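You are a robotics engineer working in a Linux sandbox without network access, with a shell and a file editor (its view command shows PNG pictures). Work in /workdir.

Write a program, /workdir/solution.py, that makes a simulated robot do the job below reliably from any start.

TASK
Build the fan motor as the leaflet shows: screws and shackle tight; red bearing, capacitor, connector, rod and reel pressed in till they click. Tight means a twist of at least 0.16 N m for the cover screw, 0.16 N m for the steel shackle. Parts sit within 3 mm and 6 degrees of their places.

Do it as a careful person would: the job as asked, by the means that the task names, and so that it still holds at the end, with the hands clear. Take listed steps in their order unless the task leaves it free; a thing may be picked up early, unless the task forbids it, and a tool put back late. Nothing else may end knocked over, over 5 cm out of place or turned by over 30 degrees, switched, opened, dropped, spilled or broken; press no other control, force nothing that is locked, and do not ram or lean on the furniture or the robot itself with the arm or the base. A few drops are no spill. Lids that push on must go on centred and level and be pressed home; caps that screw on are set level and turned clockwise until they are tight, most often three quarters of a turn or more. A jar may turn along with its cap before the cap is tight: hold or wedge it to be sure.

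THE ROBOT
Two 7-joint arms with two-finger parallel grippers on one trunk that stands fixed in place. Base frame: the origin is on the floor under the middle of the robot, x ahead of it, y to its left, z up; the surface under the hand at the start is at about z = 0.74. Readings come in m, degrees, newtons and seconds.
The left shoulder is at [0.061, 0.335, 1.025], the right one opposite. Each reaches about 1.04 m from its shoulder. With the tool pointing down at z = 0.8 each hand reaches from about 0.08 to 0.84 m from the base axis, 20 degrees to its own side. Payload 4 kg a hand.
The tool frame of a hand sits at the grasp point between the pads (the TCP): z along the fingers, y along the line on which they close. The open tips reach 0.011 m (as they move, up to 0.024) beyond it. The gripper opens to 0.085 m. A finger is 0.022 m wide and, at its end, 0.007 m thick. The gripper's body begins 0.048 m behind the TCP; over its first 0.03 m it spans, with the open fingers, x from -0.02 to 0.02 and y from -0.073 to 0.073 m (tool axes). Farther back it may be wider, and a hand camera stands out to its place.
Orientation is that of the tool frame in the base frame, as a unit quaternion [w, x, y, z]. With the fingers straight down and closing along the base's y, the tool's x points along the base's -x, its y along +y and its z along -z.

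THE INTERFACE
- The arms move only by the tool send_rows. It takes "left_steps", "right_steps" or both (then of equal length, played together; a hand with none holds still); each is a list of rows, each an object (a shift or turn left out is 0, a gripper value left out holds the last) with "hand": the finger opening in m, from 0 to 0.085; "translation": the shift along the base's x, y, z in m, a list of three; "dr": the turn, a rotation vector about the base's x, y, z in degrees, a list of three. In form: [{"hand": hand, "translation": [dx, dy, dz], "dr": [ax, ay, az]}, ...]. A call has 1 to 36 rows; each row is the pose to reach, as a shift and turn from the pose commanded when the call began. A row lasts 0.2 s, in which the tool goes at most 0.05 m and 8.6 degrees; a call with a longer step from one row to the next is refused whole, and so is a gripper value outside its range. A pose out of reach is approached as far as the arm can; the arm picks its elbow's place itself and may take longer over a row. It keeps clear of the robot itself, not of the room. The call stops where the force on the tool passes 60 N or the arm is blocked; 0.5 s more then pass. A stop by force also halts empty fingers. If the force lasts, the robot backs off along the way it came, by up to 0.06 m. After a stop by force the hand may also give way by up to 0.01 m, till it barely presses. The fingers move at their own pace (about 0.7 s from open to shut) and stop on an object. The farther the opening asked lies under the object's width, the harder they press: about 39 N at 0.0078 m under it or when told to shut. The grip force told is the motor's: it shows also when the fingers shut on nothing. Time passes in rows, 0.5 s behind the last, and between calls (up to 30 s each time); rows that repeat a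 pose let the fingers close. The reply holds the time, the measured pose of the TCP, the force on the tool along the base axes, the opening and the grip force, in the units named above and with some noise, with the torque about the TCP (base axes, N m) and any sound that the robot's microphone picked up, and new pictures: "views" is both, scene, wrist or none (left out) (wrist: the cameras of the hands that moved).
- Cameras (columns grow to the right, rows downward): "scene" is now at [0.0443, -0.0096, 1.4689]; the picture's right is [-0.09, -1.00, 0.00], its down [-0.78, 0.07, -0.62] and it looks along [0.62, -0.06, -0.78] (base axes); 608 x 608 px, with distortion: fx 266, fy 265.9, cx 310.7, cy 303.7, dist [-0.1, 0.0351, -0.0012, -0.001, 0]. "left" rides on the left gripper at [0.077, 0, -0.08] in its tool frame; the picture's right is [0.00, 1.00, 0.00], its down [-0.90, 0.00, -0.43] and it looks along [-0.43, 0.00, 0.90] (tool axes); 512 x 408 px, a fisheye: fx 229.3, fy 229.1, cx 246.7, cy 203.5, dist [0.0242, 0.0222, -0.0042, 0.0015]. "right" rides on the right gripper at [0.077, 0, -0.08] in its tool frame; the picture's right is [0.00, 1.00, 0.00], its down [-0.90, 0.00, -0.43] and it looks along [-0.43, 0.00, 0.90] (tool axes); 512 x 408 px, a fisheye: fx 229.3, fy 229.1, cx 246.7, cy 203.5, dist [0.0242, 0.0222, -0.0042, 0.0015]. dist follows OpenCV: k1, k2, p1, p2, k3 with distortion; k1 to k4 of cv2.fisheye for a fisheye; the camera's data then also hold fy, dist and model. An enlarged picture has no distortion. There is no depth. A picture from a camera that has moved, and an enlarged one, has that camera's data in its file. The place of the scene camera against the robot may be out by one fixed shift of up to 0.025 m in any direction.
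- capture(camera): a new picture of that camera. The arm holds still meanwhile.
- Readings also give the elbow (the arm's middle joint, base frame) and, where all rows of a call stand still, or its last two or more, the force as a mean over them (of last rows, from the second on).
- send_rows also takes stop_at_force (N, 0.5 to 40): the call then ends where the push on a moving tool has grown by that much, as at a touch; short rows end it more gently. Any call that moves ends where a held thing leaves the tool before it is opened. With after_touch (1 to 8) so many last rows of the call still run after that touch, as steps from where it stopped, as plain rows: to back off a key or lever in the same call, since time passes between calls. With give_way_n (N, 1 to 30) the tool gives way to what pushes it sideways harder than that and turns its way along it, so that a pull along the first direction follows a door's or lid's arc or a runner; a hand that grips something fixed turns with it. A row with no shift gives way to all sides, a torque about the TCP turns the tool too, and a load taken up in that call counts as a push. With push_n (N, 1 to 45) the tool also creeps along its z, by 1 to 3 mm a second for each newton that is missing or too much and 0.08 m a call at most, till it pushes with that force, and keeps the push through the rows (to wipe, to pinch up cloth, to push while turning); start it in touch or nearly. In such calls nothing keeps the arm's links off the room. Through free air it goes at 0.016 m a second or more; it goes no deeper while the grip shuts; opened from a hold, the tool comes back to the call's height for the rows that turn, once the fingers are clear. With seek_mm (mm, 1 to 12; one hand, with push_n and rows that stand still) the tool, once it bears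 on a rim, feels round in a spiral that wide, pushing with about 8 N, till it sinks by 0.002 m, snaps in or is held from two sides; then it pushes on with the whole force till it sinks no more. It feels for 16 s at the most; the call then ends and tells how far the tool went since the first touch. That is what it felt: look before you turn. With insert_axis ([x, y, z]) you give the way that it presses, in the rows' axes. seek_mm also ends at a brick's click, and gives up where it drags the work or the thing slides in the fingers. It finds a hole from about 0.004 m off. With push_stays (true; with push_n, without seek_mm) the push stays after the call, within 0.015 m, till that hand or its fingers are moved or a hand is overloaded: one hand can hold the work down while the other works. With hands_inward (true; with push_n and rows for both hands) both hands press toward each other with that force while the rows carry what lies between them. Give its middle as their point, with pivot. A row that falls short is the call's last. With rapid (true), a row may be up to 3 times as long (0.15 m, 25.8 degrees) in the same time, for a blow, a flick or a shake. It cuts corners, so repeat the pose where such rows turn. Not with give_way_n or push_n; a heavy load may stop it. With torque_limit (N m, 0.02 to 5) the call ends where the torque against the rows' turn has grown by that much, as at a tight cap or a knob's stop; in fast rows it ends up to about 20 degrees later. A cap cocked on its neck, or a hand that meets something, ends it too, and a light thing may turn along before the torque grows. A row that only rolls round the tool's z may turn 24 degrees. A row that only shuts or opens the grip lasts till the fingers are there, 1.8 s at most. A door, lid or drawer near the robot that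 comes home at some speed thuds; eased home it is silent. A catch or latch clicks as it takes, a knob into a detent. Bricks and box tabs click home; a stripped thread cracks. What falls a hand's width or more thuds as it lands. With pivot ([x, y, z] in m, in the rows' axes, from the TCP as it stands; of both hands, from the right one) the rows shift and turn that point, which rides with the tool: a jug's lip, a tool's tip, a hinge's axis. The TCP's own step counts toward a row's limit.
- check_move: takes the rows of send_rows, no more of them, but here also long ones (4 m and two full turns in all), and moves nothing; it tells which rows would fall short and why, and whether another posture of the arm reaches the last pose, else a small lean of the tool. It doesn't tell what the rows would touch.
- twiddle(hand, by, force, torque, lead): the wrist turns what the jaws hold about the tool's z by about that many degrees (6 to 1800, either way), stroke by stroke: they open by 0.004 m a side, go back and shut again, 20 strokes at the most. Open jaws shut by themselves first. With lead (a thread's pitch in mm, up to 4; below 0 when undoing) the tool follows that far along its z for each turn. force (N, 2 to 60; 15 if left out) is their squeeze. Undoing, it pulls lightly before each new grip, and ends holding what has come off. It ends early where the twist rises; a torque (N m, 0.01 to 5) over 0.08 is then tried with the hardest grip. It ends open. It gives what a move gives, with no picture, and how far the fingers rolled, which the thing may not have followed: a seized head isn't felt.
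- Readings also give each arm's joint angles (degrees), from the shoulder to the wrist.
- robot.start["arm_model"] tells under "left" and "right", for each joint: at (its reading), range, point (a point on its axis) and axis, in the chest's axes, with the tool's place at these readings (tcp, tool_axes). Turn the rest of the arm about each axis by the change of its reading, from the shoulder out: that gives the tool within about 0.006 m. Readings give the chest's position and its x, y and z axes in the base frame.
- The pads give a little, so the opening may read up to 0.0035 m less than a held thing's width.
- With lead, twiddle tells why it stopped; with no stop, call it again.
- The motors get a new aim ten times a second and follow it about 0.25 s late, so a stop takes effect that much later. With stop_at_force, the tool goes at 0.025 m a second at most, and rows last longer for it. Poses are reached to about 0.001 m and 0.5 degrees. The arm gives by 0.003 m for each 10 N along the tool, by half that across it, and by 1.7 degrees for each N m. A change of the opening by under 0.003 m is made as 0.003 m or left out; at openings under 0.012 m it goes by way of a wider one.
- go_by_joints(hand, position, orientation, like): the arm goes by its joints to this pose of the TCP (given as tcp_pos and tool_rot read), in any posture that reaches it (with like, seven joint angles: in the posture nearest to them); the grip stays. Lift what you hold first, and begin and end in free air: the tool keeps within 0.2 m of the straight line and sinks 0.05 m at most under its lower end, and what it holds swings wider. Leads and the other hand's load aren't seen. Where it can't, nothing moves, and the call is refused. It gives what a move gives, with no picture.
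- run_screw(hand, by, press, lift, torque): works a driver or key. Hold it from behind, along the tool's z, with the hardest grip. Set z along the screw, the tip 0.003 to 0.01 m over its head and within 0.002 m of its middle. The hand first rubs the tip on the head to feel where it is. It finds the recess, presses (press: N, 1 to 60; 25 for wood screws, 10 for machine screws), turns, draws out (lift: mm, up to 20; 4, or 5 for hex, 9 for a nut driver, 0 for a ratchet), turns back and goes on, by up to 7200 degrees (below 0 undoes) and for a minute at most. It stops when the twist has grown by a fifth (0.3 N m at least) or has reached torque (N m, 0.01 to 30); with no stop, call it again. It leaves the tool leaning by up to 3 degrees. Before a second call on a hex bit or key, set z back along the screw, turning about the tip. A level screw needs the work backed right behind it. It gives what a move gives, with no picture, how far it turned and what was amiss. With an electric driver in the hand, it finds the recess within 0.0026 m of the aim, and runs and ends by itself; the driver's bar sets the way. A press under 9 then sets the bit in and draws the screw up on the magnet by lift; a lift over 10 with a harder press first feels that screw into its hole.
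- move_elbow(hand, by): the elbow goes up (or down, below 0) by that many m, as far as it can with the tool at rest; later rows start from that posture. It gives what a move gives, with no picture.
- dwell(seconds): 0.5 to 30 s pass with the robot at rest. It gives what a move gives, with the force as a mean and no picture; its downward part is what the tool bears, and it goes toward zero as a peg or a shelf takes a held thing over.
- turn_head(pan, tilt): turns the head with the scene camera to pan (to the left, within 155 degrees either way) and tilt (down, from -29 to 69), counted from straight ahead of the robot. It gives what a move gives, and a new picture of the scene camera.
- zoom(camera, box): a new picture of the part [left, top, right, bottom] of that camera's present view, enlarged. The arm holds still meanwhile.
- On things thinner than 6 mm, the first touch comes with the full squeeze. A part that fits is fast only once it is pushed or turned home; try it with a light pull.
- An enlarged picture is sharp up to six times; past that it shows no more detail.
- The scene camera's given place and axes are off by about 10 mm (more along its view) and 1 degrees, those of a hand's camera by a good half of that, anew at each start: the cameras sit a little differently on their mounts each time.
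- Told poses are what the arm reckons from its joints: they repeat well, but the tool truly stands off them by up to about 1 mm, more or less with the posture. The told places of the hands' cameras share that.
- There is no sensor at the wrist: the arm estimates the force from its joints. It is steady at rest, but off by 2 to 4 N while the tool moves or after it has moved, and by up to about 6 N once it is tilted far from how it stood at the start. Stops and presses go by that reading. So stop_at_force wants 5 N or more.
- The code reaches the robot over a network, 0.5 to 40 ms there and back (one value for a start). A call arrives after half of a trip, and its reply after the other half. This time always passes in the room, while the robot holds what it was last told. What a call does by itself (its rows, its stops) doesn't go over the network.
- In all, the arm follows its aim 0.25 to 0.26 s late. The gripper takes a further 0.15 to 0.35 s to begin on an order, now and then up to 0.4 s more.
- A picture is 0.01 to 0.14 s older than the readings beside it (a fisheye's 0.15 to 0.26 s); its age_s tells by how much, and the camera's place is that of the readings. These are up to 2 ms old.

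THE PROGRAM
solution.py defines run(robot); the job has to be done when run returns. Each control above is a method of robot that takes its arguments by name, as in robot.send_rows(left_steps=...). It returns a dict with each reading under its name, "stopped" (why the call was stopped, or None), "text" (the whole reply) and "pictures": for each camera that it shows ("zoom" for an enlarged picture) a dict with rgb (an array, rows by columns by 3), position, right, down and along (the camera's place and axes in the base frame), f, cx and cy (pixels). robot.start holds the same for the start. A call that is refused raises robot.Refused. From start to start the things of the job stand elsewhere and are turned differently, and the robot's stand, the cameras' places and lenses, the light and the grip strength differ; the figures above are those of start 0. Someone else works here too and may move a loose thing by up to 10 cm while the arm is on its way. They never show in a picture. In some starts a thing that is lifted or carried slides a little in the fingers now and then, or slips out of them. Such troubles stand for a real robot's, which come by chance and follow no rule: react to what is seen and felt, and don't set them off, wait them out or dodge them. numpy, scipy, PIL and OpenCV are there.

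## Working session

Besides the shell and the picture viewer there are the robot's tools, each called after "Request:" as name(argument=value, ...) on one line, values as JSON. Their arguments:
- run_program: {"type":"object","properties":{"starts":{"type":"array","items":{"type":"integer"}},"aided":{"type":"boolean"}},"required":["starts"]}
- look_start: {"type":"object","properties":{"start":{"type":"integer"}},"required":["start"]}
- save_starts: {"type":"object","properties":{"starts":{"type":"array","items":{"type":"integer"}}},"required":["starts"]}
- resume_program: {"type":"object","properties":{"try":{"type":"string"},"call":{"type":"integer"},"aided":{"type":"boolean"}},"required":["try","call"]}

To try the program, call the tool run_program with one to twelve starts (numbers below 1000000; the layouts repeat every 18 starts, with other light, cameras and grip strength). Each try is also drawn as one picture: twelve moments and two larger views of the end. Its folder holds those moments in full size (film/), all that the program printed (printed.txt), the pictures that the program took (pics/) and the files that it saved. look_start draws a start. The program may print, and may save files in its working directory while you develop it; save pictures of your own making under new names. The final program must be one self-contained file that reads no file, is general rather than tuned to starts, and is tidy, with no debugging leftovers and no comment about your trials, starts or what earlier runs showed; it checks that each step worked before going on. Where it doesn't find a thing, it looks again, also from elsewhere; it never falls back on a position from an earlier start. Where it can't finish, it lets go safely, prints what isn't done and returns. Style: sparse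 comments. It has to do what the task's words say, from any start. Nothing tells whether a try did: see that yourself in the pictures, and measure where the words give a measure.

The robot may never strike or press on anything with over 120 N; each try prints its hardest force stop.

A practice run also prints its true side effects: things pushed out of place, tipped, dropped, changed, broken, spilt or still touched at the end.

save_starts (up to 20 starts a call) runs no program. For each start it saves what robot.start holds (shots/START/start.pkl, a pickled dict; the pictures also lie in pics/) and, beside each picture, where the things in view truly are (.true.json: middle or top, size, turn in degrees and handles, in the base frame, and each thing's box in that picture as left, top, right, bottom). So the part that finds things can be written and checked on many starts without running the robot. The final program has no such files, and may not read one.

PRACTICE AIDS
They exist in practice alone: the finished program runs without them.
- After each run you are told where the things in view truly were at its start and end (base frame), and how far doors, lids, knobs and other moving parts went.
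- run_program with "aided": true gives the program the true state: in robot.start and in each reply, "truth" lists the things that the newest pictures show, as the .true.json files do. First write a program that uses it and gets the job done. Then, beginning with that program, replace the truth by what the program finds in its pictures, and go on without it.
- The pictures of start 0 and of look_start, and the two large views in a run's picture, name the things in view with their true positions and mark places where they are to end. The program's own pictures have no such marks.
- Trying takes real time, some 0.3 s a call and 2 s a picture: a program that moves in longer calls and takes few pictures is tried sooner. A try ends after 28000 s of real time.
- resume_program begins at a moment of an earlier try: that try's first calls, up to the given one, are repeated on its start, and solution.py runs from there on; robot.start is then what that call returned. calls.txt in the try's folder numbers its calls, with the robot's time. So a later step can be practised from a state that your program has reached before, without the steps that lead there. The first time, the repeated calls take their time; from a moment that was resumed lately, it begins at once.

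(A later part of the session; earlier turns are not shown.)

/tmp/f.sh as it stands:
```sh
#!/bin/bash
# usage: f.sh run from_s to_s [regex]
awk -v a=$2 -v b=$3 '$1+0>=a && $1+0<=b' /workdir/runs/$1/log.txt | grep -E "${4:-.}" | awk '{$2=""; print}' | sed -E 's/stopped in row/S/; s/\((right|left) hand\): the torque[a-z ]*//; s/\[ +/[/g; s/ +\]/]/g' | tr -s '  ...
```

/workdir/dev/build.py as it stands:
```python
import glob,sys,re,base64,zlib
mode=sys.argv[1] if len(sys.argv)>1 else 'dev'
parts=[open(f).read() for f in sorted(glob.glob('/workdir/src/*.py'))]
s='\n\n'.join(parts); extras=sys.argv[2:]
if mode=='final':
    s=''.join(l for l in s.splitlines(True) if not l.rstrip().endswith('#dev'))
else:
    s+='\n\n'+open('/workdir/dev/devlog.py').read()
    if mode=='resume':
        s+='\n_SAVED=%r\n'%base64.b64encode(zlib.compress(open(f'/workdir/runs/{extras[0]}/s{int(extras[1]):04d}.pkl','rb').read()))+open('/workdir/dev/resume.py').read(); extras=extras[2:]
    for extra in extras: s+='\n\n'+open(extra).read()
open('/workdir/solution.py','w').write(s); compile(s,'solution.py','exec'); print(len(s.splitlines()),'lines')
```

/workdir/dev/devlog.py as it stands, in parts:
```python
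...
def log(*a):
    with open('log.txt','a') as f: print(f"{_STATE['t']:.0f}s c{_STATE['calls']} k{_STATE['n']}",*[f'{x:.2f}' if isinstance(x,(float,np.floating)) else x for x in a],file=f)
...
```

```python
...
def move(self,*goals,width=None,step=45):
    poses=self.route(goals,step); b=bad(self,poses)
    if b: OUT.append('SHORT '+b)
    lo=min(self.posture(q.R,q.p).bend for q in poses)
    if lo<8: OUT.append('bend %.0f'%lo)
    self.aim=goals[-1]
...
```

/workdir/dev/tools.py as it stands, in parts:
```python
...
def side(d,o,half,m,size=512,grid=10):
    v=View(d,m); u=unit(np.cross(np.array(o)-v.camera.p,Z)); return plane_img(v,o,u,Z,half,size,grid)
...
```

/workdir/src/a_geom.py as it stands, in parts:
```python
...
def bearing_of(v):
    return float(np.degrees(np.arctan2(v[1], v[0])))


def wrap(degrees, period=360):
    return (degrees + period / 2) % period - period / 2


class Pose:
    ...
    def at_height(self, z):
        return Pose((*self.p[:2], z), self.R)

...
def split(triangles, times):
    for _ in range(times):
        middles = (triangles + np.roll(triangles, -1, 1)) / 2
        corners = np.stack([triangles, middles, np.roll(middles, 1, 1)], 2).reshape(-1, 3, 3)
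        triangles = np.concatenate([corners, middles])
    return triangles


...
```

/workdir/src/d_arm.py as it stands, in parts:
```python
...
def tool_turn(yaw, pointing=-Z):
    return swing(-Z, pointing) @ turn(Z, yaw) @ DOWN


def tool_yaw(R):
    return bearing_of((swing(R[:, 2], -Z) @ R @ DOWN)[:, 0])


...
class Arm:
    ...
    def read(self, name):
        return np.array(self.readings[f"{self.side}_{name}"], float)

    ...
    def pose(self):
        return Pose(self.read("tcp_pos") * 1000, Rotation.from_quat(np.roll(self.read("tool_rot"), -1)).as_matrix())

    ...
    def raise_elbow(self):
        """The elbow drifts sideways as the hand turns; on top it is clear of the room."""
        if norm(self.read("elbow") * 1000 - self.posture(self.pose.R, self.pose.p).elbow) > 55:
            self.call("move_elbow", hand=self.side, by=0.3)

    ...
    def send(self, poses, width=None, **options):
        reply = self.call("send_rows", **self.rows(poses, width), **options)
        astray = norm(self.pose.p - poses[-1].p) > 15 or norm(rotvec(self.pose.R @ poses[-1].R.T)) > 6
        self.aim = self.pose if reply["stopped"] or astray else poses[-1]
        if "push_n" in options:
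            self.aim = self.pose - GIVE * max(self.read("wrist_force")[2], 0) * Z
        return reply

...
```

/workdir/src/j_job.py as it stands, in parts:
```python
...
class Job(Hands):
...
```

```bash
cd /workdir; cat > /tmp/rg.py <<'E'
import re,glob,numpy as np
out=[]
for f in sorted(glob.glob('/workdir/runs/03[2-4]*/log.txt')):
    L=open(f).read().splitlines()
    for i,l in enumerate(L):
        m=re.search(r'grip ring (\S+) \S+ \[([^\]]*)\].*T t(\S+) y\S+ z(\d+)',l)
        if m:
            z=float(m.group(2).split()[2])-float(m.group(4)); nxt=' '.join(L[i+1:i+7])
            t=re.search(r'in hand.*?T t(\S+)',nxt); lost='left the tool' in nxt
            c=int(l.split()[1][1:]); tr=[x for x in open(f.replace('log','trace')) if c<int(x.split()[0])<c+5]
            out.append((round(z,1),f[14:25].replace('_start',':').strip('/'),'LOST' if lost else t and t.group(1), ' '.join(x.split()[-1] for x in tr), re.findall(r'\[([^\]]*)\]',tr[0])[-1].split()[-1]))
for o in sorted(out): print(*o,end=' | ')
E
python3 /tmp/rg.py; sed -n 38,60p src/b_parts.py; sed -n 86,102p src/b_parts.py; python3 - <<'E'
import re,glob,collections,numpy as np
c=collections.defaultdict(list)
for f in sorted(glob.glob('/workdir/runs/03[2-4]*/log.txt')):
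    for l in open(f):
        m=re.search(r'recheck (.*?) (\d\.\d\d) ',l)
        if m: c[m.group(1).rstrip(' 123')].append(float(m.group(2)))
for k,v in c.items(): print(k,len(v),'med %.2f'%np.median(v),sorted(v)[:12])
E
```

```text
26.1 034:68 2 14.5 14.5 -3.8 | 26.2 033:41 1 14.4 14.4 -5.3 | 26.3 034:56 2 13.7 13.7 -5.1 | 26.5 032:7 2 14.0 14.0 -3.6 | 26.6 034:59 3 14.1 14.1 -4. | 26.7 033:42 3 13.3 13.3 -5.3 | 26.9 033:39 2 14.3 14.3 -5.6 | 27.0 033:44 1 14.4 14.4 -4.6 | 27.3 033:42 None 24.8 24.8 24.8 0.3 | 27.5 033:40 3 13.2 13.2 -5.8 | 27.6 032:8 3 13.7 13.7 -4. | 27.9 034:58 2 13.3 13.3 -4.2 | 28.2 032:10 2 14.3 14.3 -6.7 | 28.2 033:47 2 14.4 14.4 -4.3 | 28.4 034:61 3 14.5 14.5 -5.3 | 28.4 034:71 4 14.5 14.5 -4.6 | 28.5 032:2 3 14.3 14.3 -2.5 | 28.5 033:42 None 24.8 24.8 24.8 -0.9 | 28.6 032:14 2 13.3 13.3 -4.5 | 28.7 034:66 5 14.3 14.3 -3.5 | 28.8 032:3 4 14.3 14.3 -4.8 | 28.8 034:70 LOST 14.4 0.0 0.0 -2.9 | 29.0 033:48 5 13.6 13.6 -4.8 | 29.0 034:70 3 14.4 14.4 -4.6 | 29.0 034:70 LOST 14.4 0.0 0.0 -3.6 | 29.1 032:4 7 13.6 13.6 -3.5 | 29.3 034:62 5 13.6 14.0 -5.2 | 29.3 034:70 LOST 14.7 0.0 0.0 -3.3 | 29.3 034:70 LOST 15.3 0.0 0.0 -3.1 | 29.4 033:46 3 14.3 14.3 -4.7 | 29.5 034:55 4 14.4 14.4 14.4 -4. | 29.5 034:69 7 14.4 14.8 -5.5 | 29.6 034:70 LOST 14.7 0.0 0.0 -4.3 | 29.7 034:70 LOST 14.7 0.0 0.0 -3.2 | 29.8 034:70 LOST 14.4 0.0 0.0 -3.1 | 30.0 034:70 LOST 14.7 0.0 0.0 -1.7 | 30.1 032:4 LOST 14.1 0.0 0.0 -1. | 30.6 034:70 LOST 14.1 0.0 0.0 -2.3 | 32.3 033:40 LOST 0.0 0.0 0.6 | 35.2 032:0 2 14.0 14.5 -3.2 | 35.6 034:54 2 14.3 14.3 -4. | 37.7 033:45 4 14.4 14.4 -4. | 41.7 034:70 LOST 14.1 0.0 0.0 -3. | 43.6 034:70 3 14.4 14.4 -3.5 | 44.1 033:49 1 14.4 14.4 14.4 -4.9 | DOTS = {"capacitor": (-10, 10), "connector": (-9, 0, 9)}
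SHAPES = {
    "base": Shape(3, lathe([(0, 0), (52, 0), (79.2, 18.3), (79.2, 29), (75.7, 29), (74.5, 27.7), (74.5, 21.4),
                            (64.1, 21.5), (50.5, 4), (22, 3), (22.1, 8.8), (17.1, 8.8), (16.3, 3), (0, 3)], 48),
                  *ears(19, 29, 2.8)),
    "red bearing": race(16, (13, 9.2), 6.2, 10),
    "ring": Shape(3, lathe([(74, 0), (74, 11.5), (74, 14), (61.3, 14), (61.3, 11.5), (61.3, 0)], 48)),
    "stator": Shape(2, lathe([(0, 0), (6, 0), (6, 15), (59.6, 15), (59.6, 29.2), (9.5, 29.2), (9.5, 34.4),
                              (7.4, 34.4), (7.4, 92.8), (6, 94.3), (0, 94.3)], 32)),
    "spacer": Shape(1.2, lathe([(11.4, 0), (11.4, 8), (8.5, 8), (7.75, 7), (7.75, 1), (8.5, 0)], 32)),
    "blue bearing": race(17.5, (14.5, 10.8), 7.75, 11),
    "cover": Shape(3, lathe([(79.2, 0), (79.2, 10.4), (68, 10.4), (53.2, 24.2), (24.1, 24.2), (24.1, 35),
                             (12.15, 35), (12.15, 32), (19, 32), (19, 21), (52, 21), (74.5, 7), (74.5, 0)], 48),
                   *ears(0, 4, 3.25), *[spot(x, y, 24.2, 3.3) for x, y in circle_of(12, 39.6)]),
    "screw": Shape(0.6, lathe([(0, 0), (1.9, 0), (2.4, 0.6), (2.4, 12), (4.5, 12), (4.5, 15), (3.5, 16.1), (0, 16.1)], 16, smooth=(2,))),
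    "bracket": Shape(2, lathe([(11.6, 0), (11.6, 6), (42.2, 6), (42.2, 9.3), (11.6, 9.3), (11.6, 18.6), (8.6, 18.6),
                               (7.8, 17.8), (7.8, 0)], 32),
                     *pocket(POCKETS["capacitor"], 18.3, 8.8, 9.3, 13.3),
                     *pocket(POCKETS["connector"], 14.3, 6.8, 9.3, 13.3)),
    "capacitor": Shape(1.5, box(-18, 18, -8.5, 8.5, 0, 26), *[spot(x, 0, 26, 1.8) for x in DOTS["capacitor"]]),
    "connector": Shape(1.2, box(-14, 14, -6.5, 6.5, 0, 18), *[spot(x, 0, 18, 2.2) for x in DOTS["connector"]]),
    "rod": Shape(2, lathe([(0, 0), (13.4, 0), (13.4, 43), (10.25, 43), (10.25, 123.5), (5.8, 123.5), (5.8, 138.5),
                           (0, 138.5)])),

def finger_tip(width):
    """How far the tips reach beyond the TCP."""
    return np.sqrt(57.15 ** 2 - (width / 2 - 6.2) ** 2) - 33.3


def hand_boxes(width, play=0):
    """The hand as boxes in the tool's frame, from the pads back; play is how much farther each finger opens."""
    gap, wide, tip = width / 2, width / 2 + play, finger_tip(width)
    finger = [(-11, 11, gap, wide + 6.5, tip - 37.5, tip), (-7.5, 7.5, gap + 6.5, wide + 13.5, tip - 40, tip - 6),
              (-17.5, 17.5, gap + 1, wide + 34, tip - 56, tip - 39), (-19.5, 19.5, gap + 10, 63 + wide / 3, -95, tip - 54)]
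    fingers = [(b[0], b[1], *sorted((s * b[2], s * b[3])), b[4], b[5]) for b in finger for s in (1, -1)]
    return np.array(fingers + [(-15, 15, -30, 30, -100, -48), (-38, 38, -38, 38, -180, -98),
                               (-56, -29, -21, 21, -123, -83), (30, 101, -17, 17, -126, -81),
                               (30, 84, -46, 46, -174, -130), (-46, 46, -46, 46, -340, -180)], float)


red bearing 32 med 1.01 [0.95, 0.96, 0.97, 0.97, 0.97, 0.98, 0.98, 0.98, 0.98, 0.98, 0.99, 1.0]
ring 45 med 0.78 [0.61, 0.63, 0.69, 0.71, 0.72, 0.72, 0.72, 0.73, 0.74, 0.74, 0.75, 0.75]
stator 37 med 0.79 [0.67, 0.71, 0.71, 0.73, 0.75, 0.76, 0.76, 0.76, 0.76, 0.76, 0.76, 0.76]
spacer 54 med 1.01 [0.02, 0.03, 0.15, 0.16, 0.4, 0.41, 0.41, 0.41, 0.41, 0.57, 0.75, 0.88]
blue bearing 37 med 1.03 [0.02, 0.02, 0.52, 0.55, 0.88, 0.95, 1.0, 1.01, 1.01, 1.02, 1.02, 1.03]
cover 56 med 0.94 [0.47, 0.83, 0.84, 0.88, 0.88, 0.88, 0.88, 0.89, 0.9, 0.9, 0.9, 0.9]
screw 321 med 0.61 [0.0, 0.0, 0.0, 0.0, 0.0, 0.0, 0.0, 0.0, 0.0, 0.01, 0.15, 0.16]
driver 18 med 0.48 [0.36, 0.43, 0.44, 0.45, 0.46, 0.46, 0.46, 0.47, 0.47, 0.49, 0.49, 0.51]
bracket 19 med 1.03 [0.13, 0.79, 0.84, 0.92, 0.92, 0.93, 0.97, 1.0, 1.02, 1.03, 1.03, 1.03]
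rod 17 med 0.63 [0.55, 0.58, 0.58, 0.59, 0.59, 0.6, 0.61, 0.62, 0.63, 0.63, 0.63, 0.63]
canopy 17 med 0.81 [0.17, 0.67, 0.71, 0.72, 0.77, 0.77, 0.8, 0.8, 0.81, 0.85, 0.85, 0.86]
shackle 22 med 0.84 [0.67, 0.76, 0.76, 0.78, 0.79, 0.79, 0.81, 0.81, 0.82, 0.82, 0.82, 0.86]
reel 13 med 0.86 [0.75, 0.8, 0.81, 0.83, 0.85, 0.85, 0.86, 0.86, 0.87, 0.89, 0.9, 0.9]
connector 44 med 0.77 [0.37, 0.37, 0.39, 0.43, 0.46, 0.46, 0.49, 0.49, 0.5, 0.5, 0.51, 0.52]
capacitor 34 med 0.83 [0.39, 0.43, 0.43, 0.46, 0.46, 0.48, 0.51, 0.51, 0.52, 0.6, 0.61, 0.63]
```

```bash
cd /workdir; W=150 /tmp/f.sh 034_start56 310 480 "plan|grip|TROUBLE|STOP|heard|study|recheck|likeness|sought" | head -30; grep -E "recheck (spacer|blue bearing) 0\.[345]" -A1 runs/03[2-4]*/log.txt | grep -v "^--" | cut -c6-150
```

```text
314s k46 likeness 1.01 0
314s k46 study spacer True [579.6 32.9 756.6] t0 err [-1.4 -0.1 0.6] T t0 y170.0 z752
314s k48 plan spacer left True 22.80 [0. 0. 25.6] [0. -0. -1.] [0. -0. -1.] [433.5 60.2 792.2]
318s k48 recheck spacer 0.02 [5.6 3.5 -0.]
318s k49 TROUBLE fitting the spacer the spacer is no longer where it was
324s k49 likeness 0.01 0
324s k49 study spacer False [579.6 32.9 756.6] t0 err [-25.4 -74.1 0.6] T t0 y166.0 z752
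326s k53 sought spacer 0 0.36 True 0.36 none
326s k53 sought spacer 0 0.36 False 0.38 [654.8 -28.5 777.9] t86 err [49.8 -135.5 21.9] T t0 y166.0 z752
333s k53 likeness 0.49 0
333s k53 study spacer True [660.1 -29.1 777.6] t77 err [55.1 -136.1 21.6] T t0 y166.0 z752
341s k55 plan spacer right False 23 [-16.4 1.1 5.2] [-0. -0. -1.] ROUGH
349s k55 recheck spacer 0.16 [7.1 1.1 -0.]
349s k56 TROUBLE fitting the spacer the spacer is no longer where it was
356s k56 likeness 0.45 0
356s k56 study spacer True [654.2 -24.7 778.] t90 err [49.2 -131.7 22.] T t0 y166.0 z752
356s k58 plan spacer right False 24 [-15.9 4.9 4.] [0. 0. -1.] ROUGH
362s k58 recheck spacer 0.15 [-2.1 7. -0.]
362s k59 TROUBLE fitting the spacer the spacer is no longer where it was
416s k95 sought spacer 1 0.36 True 1.05 [603.7 106.7 756.6] t0 err [-1.3 -0.3 0.6] T t0 y166.0 z752
453s k95 likeness 1.11 0
453s k95 study spacer True [604.2 105.4 756.6] t0 err [-0.8 -1.6 0.6] T t0 y166.0 z752
453s k97 plan spacer right True 22.80 [-3.1 0. 26.5] [0.1 0.1 -1.] [0.1 0.1 -1.] [433.5 60.2 792.2]
458s k97 recheck spacer 1.10 [-0.7 0.4 0.]
470s k98 grip spacer 22.90 22.80 [606. 108.2 778.1] [0.1 0.1 -1.] [603.5 105.9 756.6] t0 err [-0.5 -1.1 0.6] T t0 y166.0 z752
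032_start7/log.txt:356s c260 k55   recheck spacer 0.57 [-0.1  0.8  0. ]
032_start7/log.txt-368s c267 k56   grip spacer 22.70 22.80 [436.5  12.4 818.9] [ 0.   0.1 -1. ] [435.8  10.1 797. ] t6 err [0.8 0.1 1. ] T t0 y-1
033_start41/log.txt:341s c238 k50   recheck spacer 0.40 [-1.6 -0.3 -0. ]
033_start41/log.txt-354s c245 k51   grip spacer 0.00 24 [633.9   4.9 796.4] [ 0.1 -0.3 -0.9] [636.3  -0.6 780.2] t91 err [-68.7 122.4  36.2] T t1
033_start41/log.txt:366s c256 k53   recheck spacer 0.41 [-1.6 -1.4 -0. ]
033_start41/log.txt-378s c263 k54   grip spacer 0.00 24 [635.5  -2.  797.9] [-0. -0. -1.] [635.6  -1.4 780.6] t90 err [-69.4 121.6  36.6] T t180 
033_start41/log.txt:389s c273 k56   recheck spacer 0.41 [-1.7 -0.9 -0. ]
033_start41/log.txt-397s c278 k57   grip spacer 0.00 24 [635.3  -0.4 798.3] [-0.  0. -1.] [635.4  -0.9 780.6] t90 err [-69.6 122.1  36.6] T t180 
033_start41/log.txt:409s c288 k59   recheck spacer 0.41 [-1.4 -1.1 -0. ]
033_start41/log.txt-421s c295 k60   grip spacer 0.00 24 [635.5  -0.6 797.9] [-0.  0. -1.] [635.5  -1.3 780.6] t90 err [-69.5 121.7  36.6] T t180 
033_start41/log.txt:445s c315 k64   recheck spacer 0.41 [1.3 1.8 0. ]
033_start41/log.txt-454s c321 k65   grip spacer 0.00 24 [628.9  -5.6 796.9] [ 0. -0. -1.] [628.4  -5.8 780.2] t91 err [-76.6 117.2  36.2] T t180 
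033_start41/log.txt:565s c408 k84   recheck blue bearing 0.52 [ 0.7 -0.3 -0. ]
033_start41/log.txt-578s c415 k85   grip blue bearing 33.60 35 [487.1   8.4 822.4] [-0.1  0.  -1. ] [485.6   8.8 802.4] t14 err [ 0.6 -0.2  5.4] 
033_start42/log.txt:533s c395 k80   recheck blue bearing 0.55 [ 0.1  0.5 -0. ]
033_start42/log.txt-546s c402 k81   grip blue bearing 34.30 35 [486.6 -89.5 825. ] [-0.1 -0.1 -1. ] [484.7 -91.9 805.4] t10 err [-0.3 -1.9  0.4] 
```

```bash
cd /workdir; for d in runs/034*; do echo -n "${d#runs/034_start} "; for n in stator bracket rod cover shackle; do echo -n "$n "; grep "study $n True" $d/log.txt | sed -n '1p;$p' | grep -o "y-\?[0-9]*\." | tr '\n' ' '; done; echo; done; W=150 /tmp/f.sh 034_start69 0 3000 "shackle|stroke.*T t|rod held" | tail -24
```

```text
54 stator y-90. y-87. bracket rod cover y-90. y-90. shackle 
55 stator y-90. y-89. bracket y-90. y-89. rod y-90. y-92. cover y-90. y-90. shackle y-90. y-91. 
56 stator y-90. y-92. bracket rod cover y-90. y-90. shackle 
58 stator y-90. y-89. bracket y-90. y-96. rod cover y-90. y-90. shackle 
59 stator y-90. y-85. bracket y92. y-89. rod y-90. y-48. cover y-90. y-90. shackle 
61 stator y167. y174. bracket y-90. y-100. rod cover y-90. y-90. shackle 
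62 stator y-90. y-94. bracket y-90. y-93. rod y-90. y-88. cover y-90. y-90. shackle y-103. y8. 
66 stator y-90. y-90. bracket y-90. y-92. rod y-90. y-77. cover y-90. y-90. shackle y-90. y76. 
68 stator y-90. y-92. bracket y96. y-90. rod y-90. y-90. cover y-90. y-90. shackle y-7. y106. 
69 stator y-90. y-90. bracket y-90. y-93. rod y-90. y-110. cover y-90. y-91. shackle y-90. y108. 
70 stator y-90. y-91. bracket y-91. y-96. rod y-90. y-92. cover y-90. y-90. shackle y-90. y-126. 
71 stator y-90. y-89. bracket y-106. y-94. rod y-90. y-95. cover y-90. y-90. shackle y-90. y-100. 
2049s k231 plan shackle left True 29.00 [0. 0. 45.2] [-0. -0. -1.] [0. 0. -1.] [534.1 109.8 957.1]
2054s k231 recheck shackle 0.81 [-0.6 0.2 0.]
2062s k232 grip shackle 28.90 29.00 [589.5 -56.5 798.7] [-0. 0. -1.] [589.3 -56.4 777.9] t0 err [0.3 0.6 0.9] T t0 y-180.0 z752
2095s k236 rod held 20.90 [-0.9 5.8 -2.2] [0.3 0.9 -0.2] [14.2 51.6 -6.7 112.4 -118.9 65.8 -11.8]
2098s k236 stroke 65.80 [0.1 -0.2 -0.2] S 6 [0.9 0.1 0.2] 0.05 -83.70 [533.6 109.3 987.1] t0 err [-0.4 -0.7 1.1] T t0 y61.0 z961
2107s k236 stroke 203.50 [-0.2 -0.3 -0.4] S 4 [-0.8 1. 0.] 0.26 69.80 [533.2 109.5 986.9] t0 err [-0.8 0.5 0.9] T t0 y51.0 z961
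2121s k236 == fitting the shackle
2125s k236 study shackle True [534.3 109.2 986.6] t1 err [0.3 0.2 0.6] T t0 y51.0 z961
2125s k238 misfit shackle 1.84 [0.6 -0.4 4.6] 0.52 143.10 True
2125s k238 plan shackle left True 29.00 [0. 0. 45.2] [0. 0. -1.] [0. 0. -1.] [533.8 109.8 957.1]
2131s k238 recheck shackle 0.78 [-0.5 -0.1 0.]
2144s k239 grip shackle 29.30 29.00 [533.6 109. 1007.6] [0. 0. -1.] [533.9 109.2 986.6] t1 err [-0.1 0.2 0.6] T t0 y51.0 z961
2175s k243 rod held 20.90 [-2.7 0.3 -1.7] [0.3 0.9 -0.2] [10.3 52.2 -12.4 112. -117.9 61.8 -9.8]
2182s k243 stroke 229.00 [0.7 0.3 -1.1] None [-2.2 -0.7 0.4] 0.15 -103.90 [535.4 111.8 987.] t0 err [-0.6 0.8 1.] T t0 y-141.0 z961
2196s k243 stroke 184.90 [-0.2 0. -1.9] None [-1.7 -1.9 3.6] 0.20 -108.30 [534.5 111.9 986.2] t1 err [-0.5 -0.1 1.2] T t1 y34.0 z960
2210s k243 stroke 181.20 [-0. 0. -2.6] None [-1.8 -0.8 2.5] 0.15 -109.60 [534.8 112. 985.5] t1 err [-0.2 0. 1.5] T t1 y-148.0 z959
2224s k243 stroke 180.40 [-0.8 -0.2 -4.1] None [1.6 -1.6 1.6] 0.12 -109.80 [534.1 111.9 984.] t1 err [-0.9 -0.1 1.] T t1 y32.0 z958
2239s k243 stroke 180.40 [-0.1 -0.2 -5.3] None [0.8 -1.6 2.1] -0.12 -110.40 [534.8 112. 982.8] t2 err [-0.2 0. 0.8] T t1 y-148.0 z957
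2253s k243 stroke 180.30 [0.4 -0.8 -5.5] S 14 (left hand): the torqu [0. -0.7 0.9] 0.10 -32.50 [534.5 111.2 982.6] t2 err [-0.5 0.2 0.6] T t0 y117.0 z
2256s k243 stroke 92.50 [-0.6 -0.2 -5.3] S 4 [-0.7 0.7 0.3] -0.22 -41.50 [533.7 111.9 982.8] t2 err [-0.3 0.9 0.8] T t0 y107.0 z957
2269s k243 == fitting the shackle
2273s k243 study shackle True [534.9 110.3 982.7] t2 err [-0.1 0.3 0.7] T t0 y108.0 z957
2273s k245 misfit shackle 0.36 [1. -1.4 0.8] 1.81 20.39 True
2313s k250 host shackle [-0.6 -1.2 0.] 18.52 0.93
```

```bash
cd /workdir; cat > /tmp/sh.py <<'E'
import re,glob
for f in sorted(glob.glob('/workdir/runs/03[3-4]*/log.txt')):
    L=open(f).read().splitlines(); out=[]; on=False
    for l in L:
        if 'rod held' in l: out.append('H'); on=True
        m=re.search(r'stroke (\S+) \[([^\]]*)\] (None|stopped in row (\d+))[^\[]*\[[^\]]*\] (\S+) (\S+) .*T t\S+ y(\S+) z(\d+)',l)
        if on and m: out.append('%s%s/%.2f/y%d'%(m.group(2).split()[2],'S'+m.group(4) if m.group(4) else '',float(m.group(5)),float(m.group(7))))
        m=re.search(r'misfit shackle \S+ \[([^\]]*)\]',l)
        if on and m: out.append('=%s'%m.group(1).split()[2])
    if out: print(f[14:25],*out)
E
python3 /tmp/sh.py; grep -h "stroke" runs/034_start69/log.txt | sed -n 8,10p | cut -c1-330; grep -h "torque" runs/034_start69/log.txt | tail -2 | cut -c1-200
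```

```text
033_start37 H -0.4/-0.15/y-164 -1.2/-0.02/y22 -2./-0.08/y-158 -2.9/0.09/y23 -3.6/-0.19/y-157 -4.2/-0.14/y23 -4.4S16/-0.44/y-84 -4.6S4/-0.32/y-91 =-0.7
033_start39 H -0.1/-0.03/y-98 -1.3/0.08/y100 -1.7/-0.12/y-78 -2.7/-0.06/y103 -4./-0.03/y-77 -4.3S18/-0.08/y155 -5.5/0.07/y-73 -5.6S4/-0.31/y-91 -5.5S3/-0.25/y-95 =-0.3
033_start41 H -0.5/-0.12/y9 -0.5/-0.32/y-161 -0.9/-0.21/y20 -1.4/-0.17/y-160 -2.1/-0.07/y21 -2.8/-0.10/y-159 -2.8S16/-0.25/y96 -2.8S3/-0.30/y91 =0.3
033_start47 H -0.1/-0.10/y-98 -1./-0.13/y103 -2./-0.14/y-75 -2.5/-0.13/y106 -3.4/-0.23/y-75 -4./-0.07/y105 -4.7/-0.01/y-74 -4.2S4/-0.34/y-87 -4.3S3/-0.36/y-89 =-1.4
033_start48 H -0.9/0.00/y106 -1.2/-0.03/y-72 -2./-0.06/y109 -2.9/-0.05/y-71 -3.5/0.03/y109 -4.4/0.03/y-70 -4.4S5/-0.20/y-94 -4.5S3/-0.26/y-97 =-1.9
034_start55 H -0.3/0.15/y-159 -0.8/0.03/y23 -1.6/0.00/y-158 -2.3/0.12/y22 -3.2/0.04/y-157 -3.7/0.04/y22 -4.2S16/-0.22/y-88 -4.S4/-0.18/y-92 =0.3
034_start62 H -0.8/0.04/y92 -1.9/0.03/y-88 -3.1/0.07/y92 -4.2/0.20/y-89 -4.7S18/0.10/y143 -5.3S19/0.19/y8 =-0.7
034_start66 H -1.1/0.11/y-72 -1.8/0.09/y112 -2./0.11/y-68 -3.2/0.23/y112 -3.7/0.04/y-67 -4.8/0.12/y113 -4.6S6/-0.14/y79 -4.6S3/-0.19/y75 =-0.6
034_start68 H -0.4/0.09/y-171 -0.7S7/0.24/y153 -1.5/0.35/y15 -2.4/0.38/y-160 -3.1/0.22/y20 -4.7/0.22/y-160 -4.8S10/0.02/y136 -4.8S6/0.10/y106 =1.2
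034_start69 H -0.2S6/0.05/y61 -0.4S4/0.26/y51 =4.6 H -1.1/0.15/y-141 -1.9/0.20/y34 -2.6/0.15/y-148 -4.1/0.12/y32 -5.3/-0.12/y-148 -5.5S14/0.10/y117 -5.3S4/-0.22/y107 =0.8
034_start70 H -0./0.20/y-104 -0.6/0.09/y90 -1.4/0.16/y-89 -2./0.09/y91 -2.6/0.12/y-88 -3.2/0.25/y91 -3.6S25/0.01/y-82 -3.8S9/-0.10/y-126 =-0.6
034_start71 H -0./0.08/y-101 -1.2/-0.01/y101 -2.1/0.06/y-78 -3./0.05/y103 -3.8/0.13/y-78 -5.1/0.09/y102 -5.9/0.19/y-77 -5.6S4/-0.15/y-86 -5.7S4/-0.20/y-100 =0.3
1088s c715 k147   stroke [ 0.5 -0.7 -4.6] -4.57 272.60 [-1.3  1.4 15.1] 0.12 -101.30 None T t0 y-156.0 z773
1135s c737 k150   stroke [-0.5 -0.2 -3.3] -7.71 202.01 [-1.1  0.2  0.6] 0.20 -56.60 stopped in row 25 (left hand): the torque grew by the amount T t0 y2.0 z773
1144s c740 k150   stroke [ 0.7  0.1 -3.6] -8.01 53.11 [0.  0.3 0.2] 0.02 77.40 stopped in row 5 (left hand): the torque grew by the amount  T t0 y-30.0 z773
2107s c1269 k236   stroke 203.50 [-0.2 -0.3 -0.4] stopped in row 4 (left hand): the torque [-0.8  1.   0. ] 0.26 69.80 [533.2 109.5 986.9] t0 err [-0.8  0.5  0.9] T t0 y51.0 z961
2256s c1341 k243   stroke 92.50 [-0.6 -0.2 -5.3] stopped in row 4 (left hand): the torque [-0.7  0.7  0.3] -0.22 -41.50 [533.7 111.9 982.8] t2 err [-0.3  0.9  0.8] T t0 y107.0 z957
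```

```bash
cd /workdir; cat > /tmp/sc.py <<'E'
import re,glob
for f in sorted(glob.glob('/workdir/runs/03[3-4]*/log.txt')):
    L=open(f).read().splitlines(); out=[]; cur=None; y0=None
    for l in L:
        if 'on head' in l: cur=[]; start=0; tot=0; py=None
        m=re.search(r'stroke \[[^\]]*\] (\S+) (\S+) \[[^\]]*\] (\S+) (\S+) (None|stopped in row (\d+)).*T t\S+ y(\S+) z(\d+)',l)
        if cur is not None and m:
            turned=float(m.group(2)); y=float(m.group(7)); cmd=turned-start; start=(turned+8)%90-10
            if py is not None: d=(py-y-cmd+180)%360-180+cmd; tot+=d
            else: d=0
            py=y; cur.append((m.group(6),cmd,d,tot,m.group(3),m.group(8)))
        m=re.search(r'driven (\d) (\S+)',l)
        if m and cur is not None:
            k=next((i for i,c in enumerate(cur) if c[0]),len(cur))
            out.append('n%d:'%len(cur)+','.join('%s%s/%d/%d'%('S' if c[0] else 'f',c[0] or '',c[1],c[2]) for c in cur[k:])+'=%d z%s'%(tot,cur[-1][5][-1:] if cur else '')); cur=None
    if out: print(f[14:25].replace('_start',':'),' | '.join(out))
E
python3 /tmp/sc.py
```

```text
033:40 n4:=814 z6 | n6:S27/217/207,S14/102/14=1034 z3 | n10:S29/232/222,S3/14/13=2126 z3
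033:42 n10:S25/196/188,S4/17/19=2105 z3 | n10:S28/225/217,S3/10/11=2118 z3 | n10:S24/180/173,S4/19/19=2085 z3
033:45 n4:=805 z6 | n4:=635 z4 | n3:S17/130/128,S3/8/11=139 z3 | n10:S30/237/226,S3/13/15=2088 z3 | n4:=615 z6 | n4:=782 z4 | n6:=1558 z3 | n2:S8/56/0,S3/7/11=11 z3
033:46 n4:=812 z6 | n6:S27/214/209,S4/17/18=1041 z3 | n10:S24/186/182,S4/14/17=2093 z3 | n10:S26/200/195,S6/37/32=2116 z3
033:49 n9:=2067 z3 | n2:S7/50/0,S3/9/10=10 z3 | n10:S33/267/259,S3/8/8=2158 z3 | n5:=1013 z5 | n5:S32/255/245,S3/9/10=795 z3
034:55 n3:=652 z7 | n2:S9/68/0,S4/20/23=23 z7 | n4:=808 z4 | n5:S7/47/48,f/226/227,S12/80/77,S4/16/13=367 z3 | n4:S4/21/21,f/252/252=544 z6 | n4:S5/30/32,f/243/242,f/272/271=545 z4 | n5:S30/239/402,S13/94/7=867 z3 | n6:S29/227/228,f/226/225=1203 z5 | n6:S21/160/120,S14/108/27=982 z3
034:58 n11:S23/184/183,f/269/257,S5/30/31,S3/8/11=2104 z3 | n10:S24/185/178,S4/28/21=2094 z3 | n11:S17/132/132,f/231/229,f/271/270,f/272/270,f/272/270,f/272/270,S22/173/164,S3/18/15=2167 z3
034:59 n10:S28/222/213,S3/8/10=2115 z3 | n10:S28/222/214,S4/16/18=2095 z3 | n11:S6/34/36,S4/16/15=2114 z3
034:61 n9:=2425 z4 | n9:S32/253/416,f/200/360,f/272/361,f/271/360,f/272/361,f/272/360=2676 z3 | n4:S24/184/0,f/269/360,S13/92/11,S14/100/6=377 z3 | n2:=290 z8 | n9:S33/260/251,S3/6/9=1887 z3 | n2:=436 z7 | n9:S20/158/149,S3/7/9=1780 z3
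034:62 n4:=1078 z8 | n10:S17/128/120,S3/7/8=2018 z3 | n4:=812 z6 | n4:=813 z4 | n4:S24/190/186,S3/10/12=462 z3 | n8:S12/92/91,f/271/266,f/271/271,f/272/270,f/271/272=1711 z4 | n3:S29/228/135,S26/210/389=524 z3
034:66 n6:=1350 z4 | n4:S29/224/222,S4/14/12=505 z3 | n10:S26/205/195,S3/11/12=2098 z3 | n5:=1085 z5 | n5:S22/176/168,S3/16/14=724 z3 | n2:S3/12/0,S4/13/9=9 z3
034:68 n10:S27/214/204,S3/7/7=2103 z3 | n10:S27/216/207,S3/14/14=2115 z3 | n10:S30/236/226,S4/20/20=2139 z3
034:69 n8:=1893 z3 | n2:S25/202/0,S5/33/31=31 z3 | n10:S27/214/205,S3/6/7=2104 z3 | n10:S25/196/187,S3/5/9=2094 z3
034:70 n10:S30/239/230,S14/104/14=2134 z3 | n10:S33/260/250,S14/101/14=2156 z3 | n5:=1082 z5 | n5:S26/201/195,S4/15/14=749 z3
034:71 n11:S16/117/5,S29/223/46=2086 z3 | n4:=901 z6 | n4:=862 z5 | n9:S28/213/95,f/240/210,S11/81/33,f/192/361,S11/75/11,S3/12/9=1164 z3 | n4:=811 z6 | n8:S5/33/32,S13/95/9=1384 z3
```

```bash
cd /workdir; cat > /tmp/sc2.py <<'E'
import re,glob,numpy as np
for f in sorted(glob.glob('/workdir/runs/03[3-4]*/log.txt')):
    L=open(f).read().splitlines(); y0={}; y1={}; name=None; c0=None; cy={}
    for l in L:
        m=re.search(r'study (screw \d) True.*T t\S+ y(\S+) z(\d+)',l)
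        if m and int(m.group(3))>775 and m.group(1) not in y1: y0[m.group(1)]=float(m.group(2))
        m=re.search(r'host (screw \d)',l)
        if m: name=m.group(1)
        m=re.search(r'stroke \[.*T t\S+ y(\S+) z(\d+)',l)
        if m and name: y1[name]=float(m.group(1))
    if y1: print(f[14:25].replace('_start',':'),[int((y0.get(k,np.nan)-v)%360) if k in y0 else None for k,v in y1.items()],end=' ')
E
python3 /tmp/sc2.py; echo; W=120 /tmp/f.sh 034_start61 0 3000 "stroke|driven|on head|sounded|motor|tip" | awk '/on head/{n++} n>=1 && n<=3' | head -36
```

```text
033:40 [209, 206] 033:42 [203, 184, 198] 033:45 [204, 199, 207] 033:46 [204, 211, 204] 033:49 [209, 206, 191] 034:55 [206, 199, 199] 034:58 [206, 184, 213] 034:59 [202, 207, 206] 034:61 [242, 214, 219] 034:62 [218, 209, 214] 034:66 [198, 194, 206] 034:68 [200, 176, 190] 034:69 [187, 199, 213] 034:70 [219, 212, 214] 034:71 [198, 211, 199] 
901s k159 on head [0.1 1. 0.2] 0.18 125.50 [-1.2 -1.3 0.8]
916s k159 stroke [-3.2 -2.3 -3.6] -3.60 272.71 [-2.5 -3.1 9.5] -0.05 -121.10 None T t0 y3.0 z777
932s k159 stroke [-2. -0.3 -1.7] -1.71 272.71 [-1.9 -2.9 16.9] -0.05 -119.70 None T t0 y93.0 z777
948s k159 stroke [0.1 2.1 -7.8] -7.83 272.86 [0.4 -0.7 2.7] -0.08 -118.60 None T t0 y-161.0 z776
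964s k159 stroke [-0.5 1.7 -8.5] -8.52 272.54 [-1. -1.7 10.1] 0.02 -117.20 None T t0 y-69.0 z776
980s k159 stroke [-0.2 1.2 -9.3] -9.33 272.62 [-1.8 -1.4 13.1] -0.03 -116.50 None T t0 y26.0 z775
996s k159 stroke [-5.5 2.8 -10.1] -10.08 272.38 [-3.7 -2.5 11.] 0.03 -114.40 None T t0 y21.0 z775
1012s k159 stroke [-7.5 0.6 -10.2] -10.16 272.38 [-5.4 -3. 13.6] -0.08 -113.70 None T t0 y6.0 z775
1028s k159 stroke [-6.8 -0.3 -11.1] -11.07 272.39 [-3.6 -2.5 13.9] 0.07 -112.70 None T t0 y6.0 z775
1044s k159 stroke [-2.7 3.2 -8.7] -8.69 272.54 [-2.1 -0.4 12.6] -0.09 -111.40 None T t0 y98.0 z774
1053s k159 driven 0 -11.07
1062s k159 sounded [0. -0.1 -2.3] [0.3 -0.9 0.7]
1062s k159 tip [-1. 2.4 179.5]
1064s k160 motor [1.8 1.4 0.] -2.50 1.03
1076s k162 on head [0.1 0.6 1.1] -3.89 123.70 [0.4 -0.8 1.4]
1092s k162 stroke [-1.5 -0.1 0.8] -4.19 272.37 [0.1 -1.3 10.7] -0.10 -122.10 None T t0 y-173.0 z774
1108s k162 stroke [-1.1 -0. 0.1] -4.89 272.21 [-2. -2.4 9.3] -0.06 -121.10 None T t0 y-84.0 z773
1124s k162 stroke [-2.8 1.5 -0.9] -5.88 272.37 [-2.2 -1.5 9.7] -0.04 -119.80 None T t0 y89.0 z773
1141s k162 stroke [-1. 0.8 -3.2] -8.19 253.65 [-0.1 -0.6 1.6] -0.06 -103.40 S 32 T t0 y33.0 z773
1153s k162 stroke [-4.4 -2. -4.4] -9.44 272.21 [-3. -3.3 11.6] -0.08 -118.80 None T t0 y33.0 z773
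1169s k162 stroke [-3.5 -1.3 -5.] -9.97 272.37 [-3.4 -2.6 16.5] -0.03 -117.80 None T t0 y32.0 z773
1185s k162 stroke [-1.3 -0.8 -5.] -9.99 272.21 [-2.9 -4. 14.8] -0.17 -116.90 None T t0 y32.0 z773
1201s k162 stroke [-3.9 -0. -5.3] -10.27 272.37 [-3.7 -3. 14.5] 0.13 -115.70 None T t0 y31.0 z773
1216s k162 stroke [0.6 -0. -5.4] -10.39 272.37 [-0.2 -2.4 9.1] -0.07 -114.40 None T t0 y31.0 z773
1225s k162 driven 0 -10.39
1232s k162 sounded [0. -0. -1.3] [-0.7 -1.1 1.4]
1233s k162 tip [1.5 1.2 178.3]
1234s k163 motor [-0.4 -1.2 -0.] -5.41 1.07
1245s k165 on head [-1.5 0.5 -1.9] -6.92 124.80 [-2.4 -0.8 4.8]
1254s k165 stroke [4.3 3. -3.2] -8.19 184.98 [-1.2 -0.2 0.7] -0.05 -41.20 S 24 T t0 y16.0 z773
1269s k165 stroke [1.9 3. -0.2] -5.21 272.55 [-0.4 -0.3 17.1] -0.06 -117.70 None T t0 y16.0 z773
1280s k165 stroke [-0.1 2.3 -3.2] -8.21 92.63 [-0.3 -1.5 0.8] 0.01 41.30 S 13 T t0 y5.0 z773
1288s k165 stroke [0.7 2.4 -3.2] -8.22 101.49 [0.9 -1.4 1.2] -0.02 33.60 S 14 T t0 y-1.0 z773
1292s k165 driven 2 -8.22
1300s k165 sounded [-0. -0. -0.1] [-0.8 -2.1 1.7]
1301s k165 tip [3.4 0.1 178.1]
```

```bash
cd /workdir; cat > /tmp/sc3.py <<'E'
import re,glob,numpy as np
R=[];D=[]
for f in sorted(glob.glob('/workdir/runs/03[3-4]*/log.txt')):
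    L=open(f).read().splitlines(); cur=None
    for l in L:
        if 'on head' in l: cur=[]; start=0; py=None
        m=re.search(r'stroke \[([^\]]*)\] (\S+) (\S+) \[([^\]]*)\] (\S+) (\S+) (None|stopped in row (\d+)).*T t\S+ y(\S+) z(\d+)',l)
        if cur is not None and m:
            turned=float(m.group(3)); y=float(m.group(9)); cmd=turned-start; start=(turned+8)%90-10
            o=np.array(m.group(1).split(),float); F=np.array(m.group(4).split(),float)
            if py is not None and not m.group(8): R.append((np.hypot(*o[:2]),float(m.group(2)),F[2],abs((py-y-cmd+180)%360-180)<35))
            py=y
        m=re.search(r'driven (\d) (\S+)',l)
        if m and cur is not None:
            if m.group(1)=='2': D.append(float(m.group(2)))
            cur=None
R=np.array(R); e=R[:,3]>0
print('engaged',e.sum(),'lateral pct',np.percentile(R[e,0],[50,90,97,100]).round(1),'depth',np.percentile(R[e,1],[0,1,5]).round(1),'Fz',np.percentile(R[e,2],[1,5,50,95]).round(1))
print('not',R[~e,:3].round(1).tolist()); print(np.sort(D).round(1))
E
python3 /tmp/sc3.py;  W=130 /tmp/f.sh 034_start55 0 3000 "stroke|driven|on head|sounded|TROUB" | awk '/on head/{n++} n>=1 && n<=5' | head -24
```

```text
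engaged 280 lateral pct [1.2 2.1 2.6 4.2] depth [-9.4 -8.7 -7.8] Fz [ 3.8  5.8  9.  15.1]
not [[2.4, -6.9, 10.0], [2.2, -4.3, 4.1], [2.8, -0.9, 2.9], [5.9, -5.9, 2.7], [8.8, -8.7, 3.5], [5.1, -3.8, 13.9], [8.2, -8.7, 3.2], [9.8, -7.1, 9.2], [7.7, -7.2, 10.5], [3.2, -6.5, 12.9], [4.1, -5.0, 10.1], [5.7, -4.0, 10.2], [1.4, -7.3, 0.9], [1.4, -5.2, 12.5], [2.6, -3.8, 3.0], [1.9, -4.7, 6.4], [6.2, -10.1, 11.0], [7.5, -10.2, 13.6], [6.8, -11.1, 13.9], [3.2, -5.9, 9.7], [4.8, -9.4, 11.6], [3.7, -10.0, 16.5], [1.5, -10.0, 14.8], [3.9, -10.3, 14.5], [0.6, -10.4, 9.1], [3.6, -5.2, 17.1], [7.9, -6.8, 0.8], [7.4, -9.3, 8.3], [6.4, -9.2, 7.4], [6.7, -9.3, 7.6], [3.8, -2.4, 5.9], [6.6, -5.4, 1.5], [1.6, -0.9, 14.3], [4.2, -8.9, 3.6], [3.3, -8.4, 2.4], [1.8, 6.9, 19.4], [3.6, 2.8, 14.3], [2.6, -4.5, 17.8], [5.3, -9.7, 10.3], [5.4, -8.8, 8.6], [1.7, -8.0, 13.1]]
[-9.7 -9.  -8.8 -8.7 -8.5 -8.5 -8.3 -8.3 -8.3 -8.3 -8.2 -8.2 -8.2 -8.2
 -8.2 -8.2 -8.1 -8.1 -8.  -8.  -8.  -8.  -8.  -8.  -8.  -8.  -8.  -8.
 -8.  -8.  -7.9 -7.9 -7.9 -7.9 -7.9 -7.9 -7.9 -7.9 -7.9 -7.9 -7.8 -7.8
 -7.8 -6.9 -4.9 -2.2]
1005s k175 on head [-2.5 0.9 -1.7] -1.72 128.10 [-1.1 0.9 0.]
1023s k175 stroke [-1.9 -0.9 -0.5] -0.52 272.21 [-2.6 -3. 16.] -0.11 -115.70 None T t0 y-50.0 z777
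1039s k175 stroke [-0.9 0.7 -1.1] -1.12 272.45 [-1.1 -0.9 9.8] -0.24 -114.80 None T t0 y38.0 z777
1056s k175 stroke [1.1 0.8 -7.3] -7.32 272.77 [0.5 1.9 0.9] -0.28 -113.80 None T t0 y18.0 z777
1058s k175 driven 0 -1.72
1066s k175 sounded [-0. 0. 0.] [-1. 1. 0.4]
1081s k178 on head [0.1 -0.4 -1.2] -1.24 125.60 [-0.7 1.3 2.4]
1088s k178 stroke [-1.1 1.2 -2.2] -2.24 68.78 [-1.1 0. 0.2] -0.26 64.40 S 9 T t0 y-44.0 z777
1092s k178 stroke [-0.1 -1.8 -1.2] -1.24 87.40 [-0.3 1.8 0.8] -0.15 47.70 S 4 T t0 y-67.0 z777
1096s k178 driven 2 -2.24
1103s k178 sounded [0. -0. -0.1] [-0.9 -0.3 2.1]
1120s k181 on head [-1.4 0.9 -4.4] -4.41 127.90 [-0.1 -0.2 0.7]
1137s k181 stroke [-1.7 -0. -4.9] -4.91 272.49 [-2.2 -0.3 15.2] -0.31 -116.90 None T t0 y22.0 z776
1153s k181 stroke [-1.5 0.5 -5.3] -5.31 272.65 [-1.6 0. 10.1] -0.15 -116.40 None T t0 y111.0 z775
1169s k181 stroke [-0.5 1.4 -3.] -3.01 272.39 [-1.5 -0.1 14.8] -0.11 -115.40 None T t0 y-159.0 z775
1187s k181 stroke [-0.7 1.8 -3.4] -3.41 272.40 [-1. -0.8 13.4] -0.35 -114.50 None T t0 y-66.0 z774
1196s k181 driven 0 -5.31
1203s k181 sounded [0. -0. -0.1] [-0.7 0.2 1.7]
1218s k184 on head [0.5 -0. -0.6] -3.43 125.10 [1. 0.1 0.6]
1234s k184 stroke [-2. -0. -4.3] -7.13 272.30 [-1.9 1.2 6.4] -0.31 -120.60 None T t0 y22.0 z774
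1245s k184 stroke [-0. 1.4 -4.5] -7.33 47.68 [-0.4 0.5 0.4] -0.10 84.50 S 7 T t0 y-27.0 z774
1255s k184 stroke [-1.2 0.8 -5.] -7.84 272.21 [-1.8 -0.1 10.] -0.21 -120.00 None T t0 y106.0 z773
1268s k184 stroke [0.1 2.1 -4.9] -7.73 81.08 [-0.4 1. 0.9] -0.12 54.40 S 12 T t0 y29.0 z773
1271s k184 stroke [0.3 1.3 -5.] -7.83 95.13 [0.2 1.1 1.3] -0.26 41.00 S 4 T t0 y15.0 z773
```

```bash
cd /workdir; cat > dev/x_probe.py <<'E'
import re
def run(robot):
    job=Job(robot)
    for arm in job.arms: arm.move(arm.pose.at_height(1080),arm.park)
    for arm in job.arms:
        p=np.array((480,40.*arm.sign,1005)); first=bearing_of(p-arm.shoulder)+180+125
        at=lambda a: Pose(p-0.003*a*Z,tool_turn(first-a))
        arm.move(Pose(p,tool_turn(first-125)),at(0)); arm.raise_elbow()
        tz=lambda: '%.2f'%arm.read('torque')[2]
        out=[]
        for seq in ((4,8,12,8,4,0,-4,0,4),):
            for a in seq: arm.send([at(a)]*3); out.append('%d:%s'%(a,tz()))
        print(arm.side[0],*out)
        out=[]
        for a in range(28,260,24): arm.send([at(a-16),at(a-8),at(a),at(a),at(a)]); out.append(tz())
        print('  along',*out)
        a=244
        for pre,L,rate in ((0,.27,8),(1,.27,8),(0,.2,8),(1,.2,8),(1,.15,8),(1,.15,3),(1,.1,3)):
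            arm.send([at(b) for b in np.linspace(a,-4*pre,36)[1:]])
            if pre: arm.send([at(-2),at(0),at(0),at(0)])
            a=0; out=[tz()]; goal=250 if rate>5 else 100
            while a<goal-5 and len(out)<5:
                r=arm.send([at(b) for b in np.linspace(a,goal,int((goal-a)/rate)+2)[1:]],torque_limit=L)
                a=wrap(first-tool_yaw(arm.pose.R)-125)+125; out.append('%s%d/%s'%('S' if r['stopped'] else 'f',a,tz()))
            print('  pre',pre,L,rate,*out)
        arm.move(at(125),arm.park)
E
python3 dev/build.py dev dev/x_probe.py
```

```text
2461 lines
```

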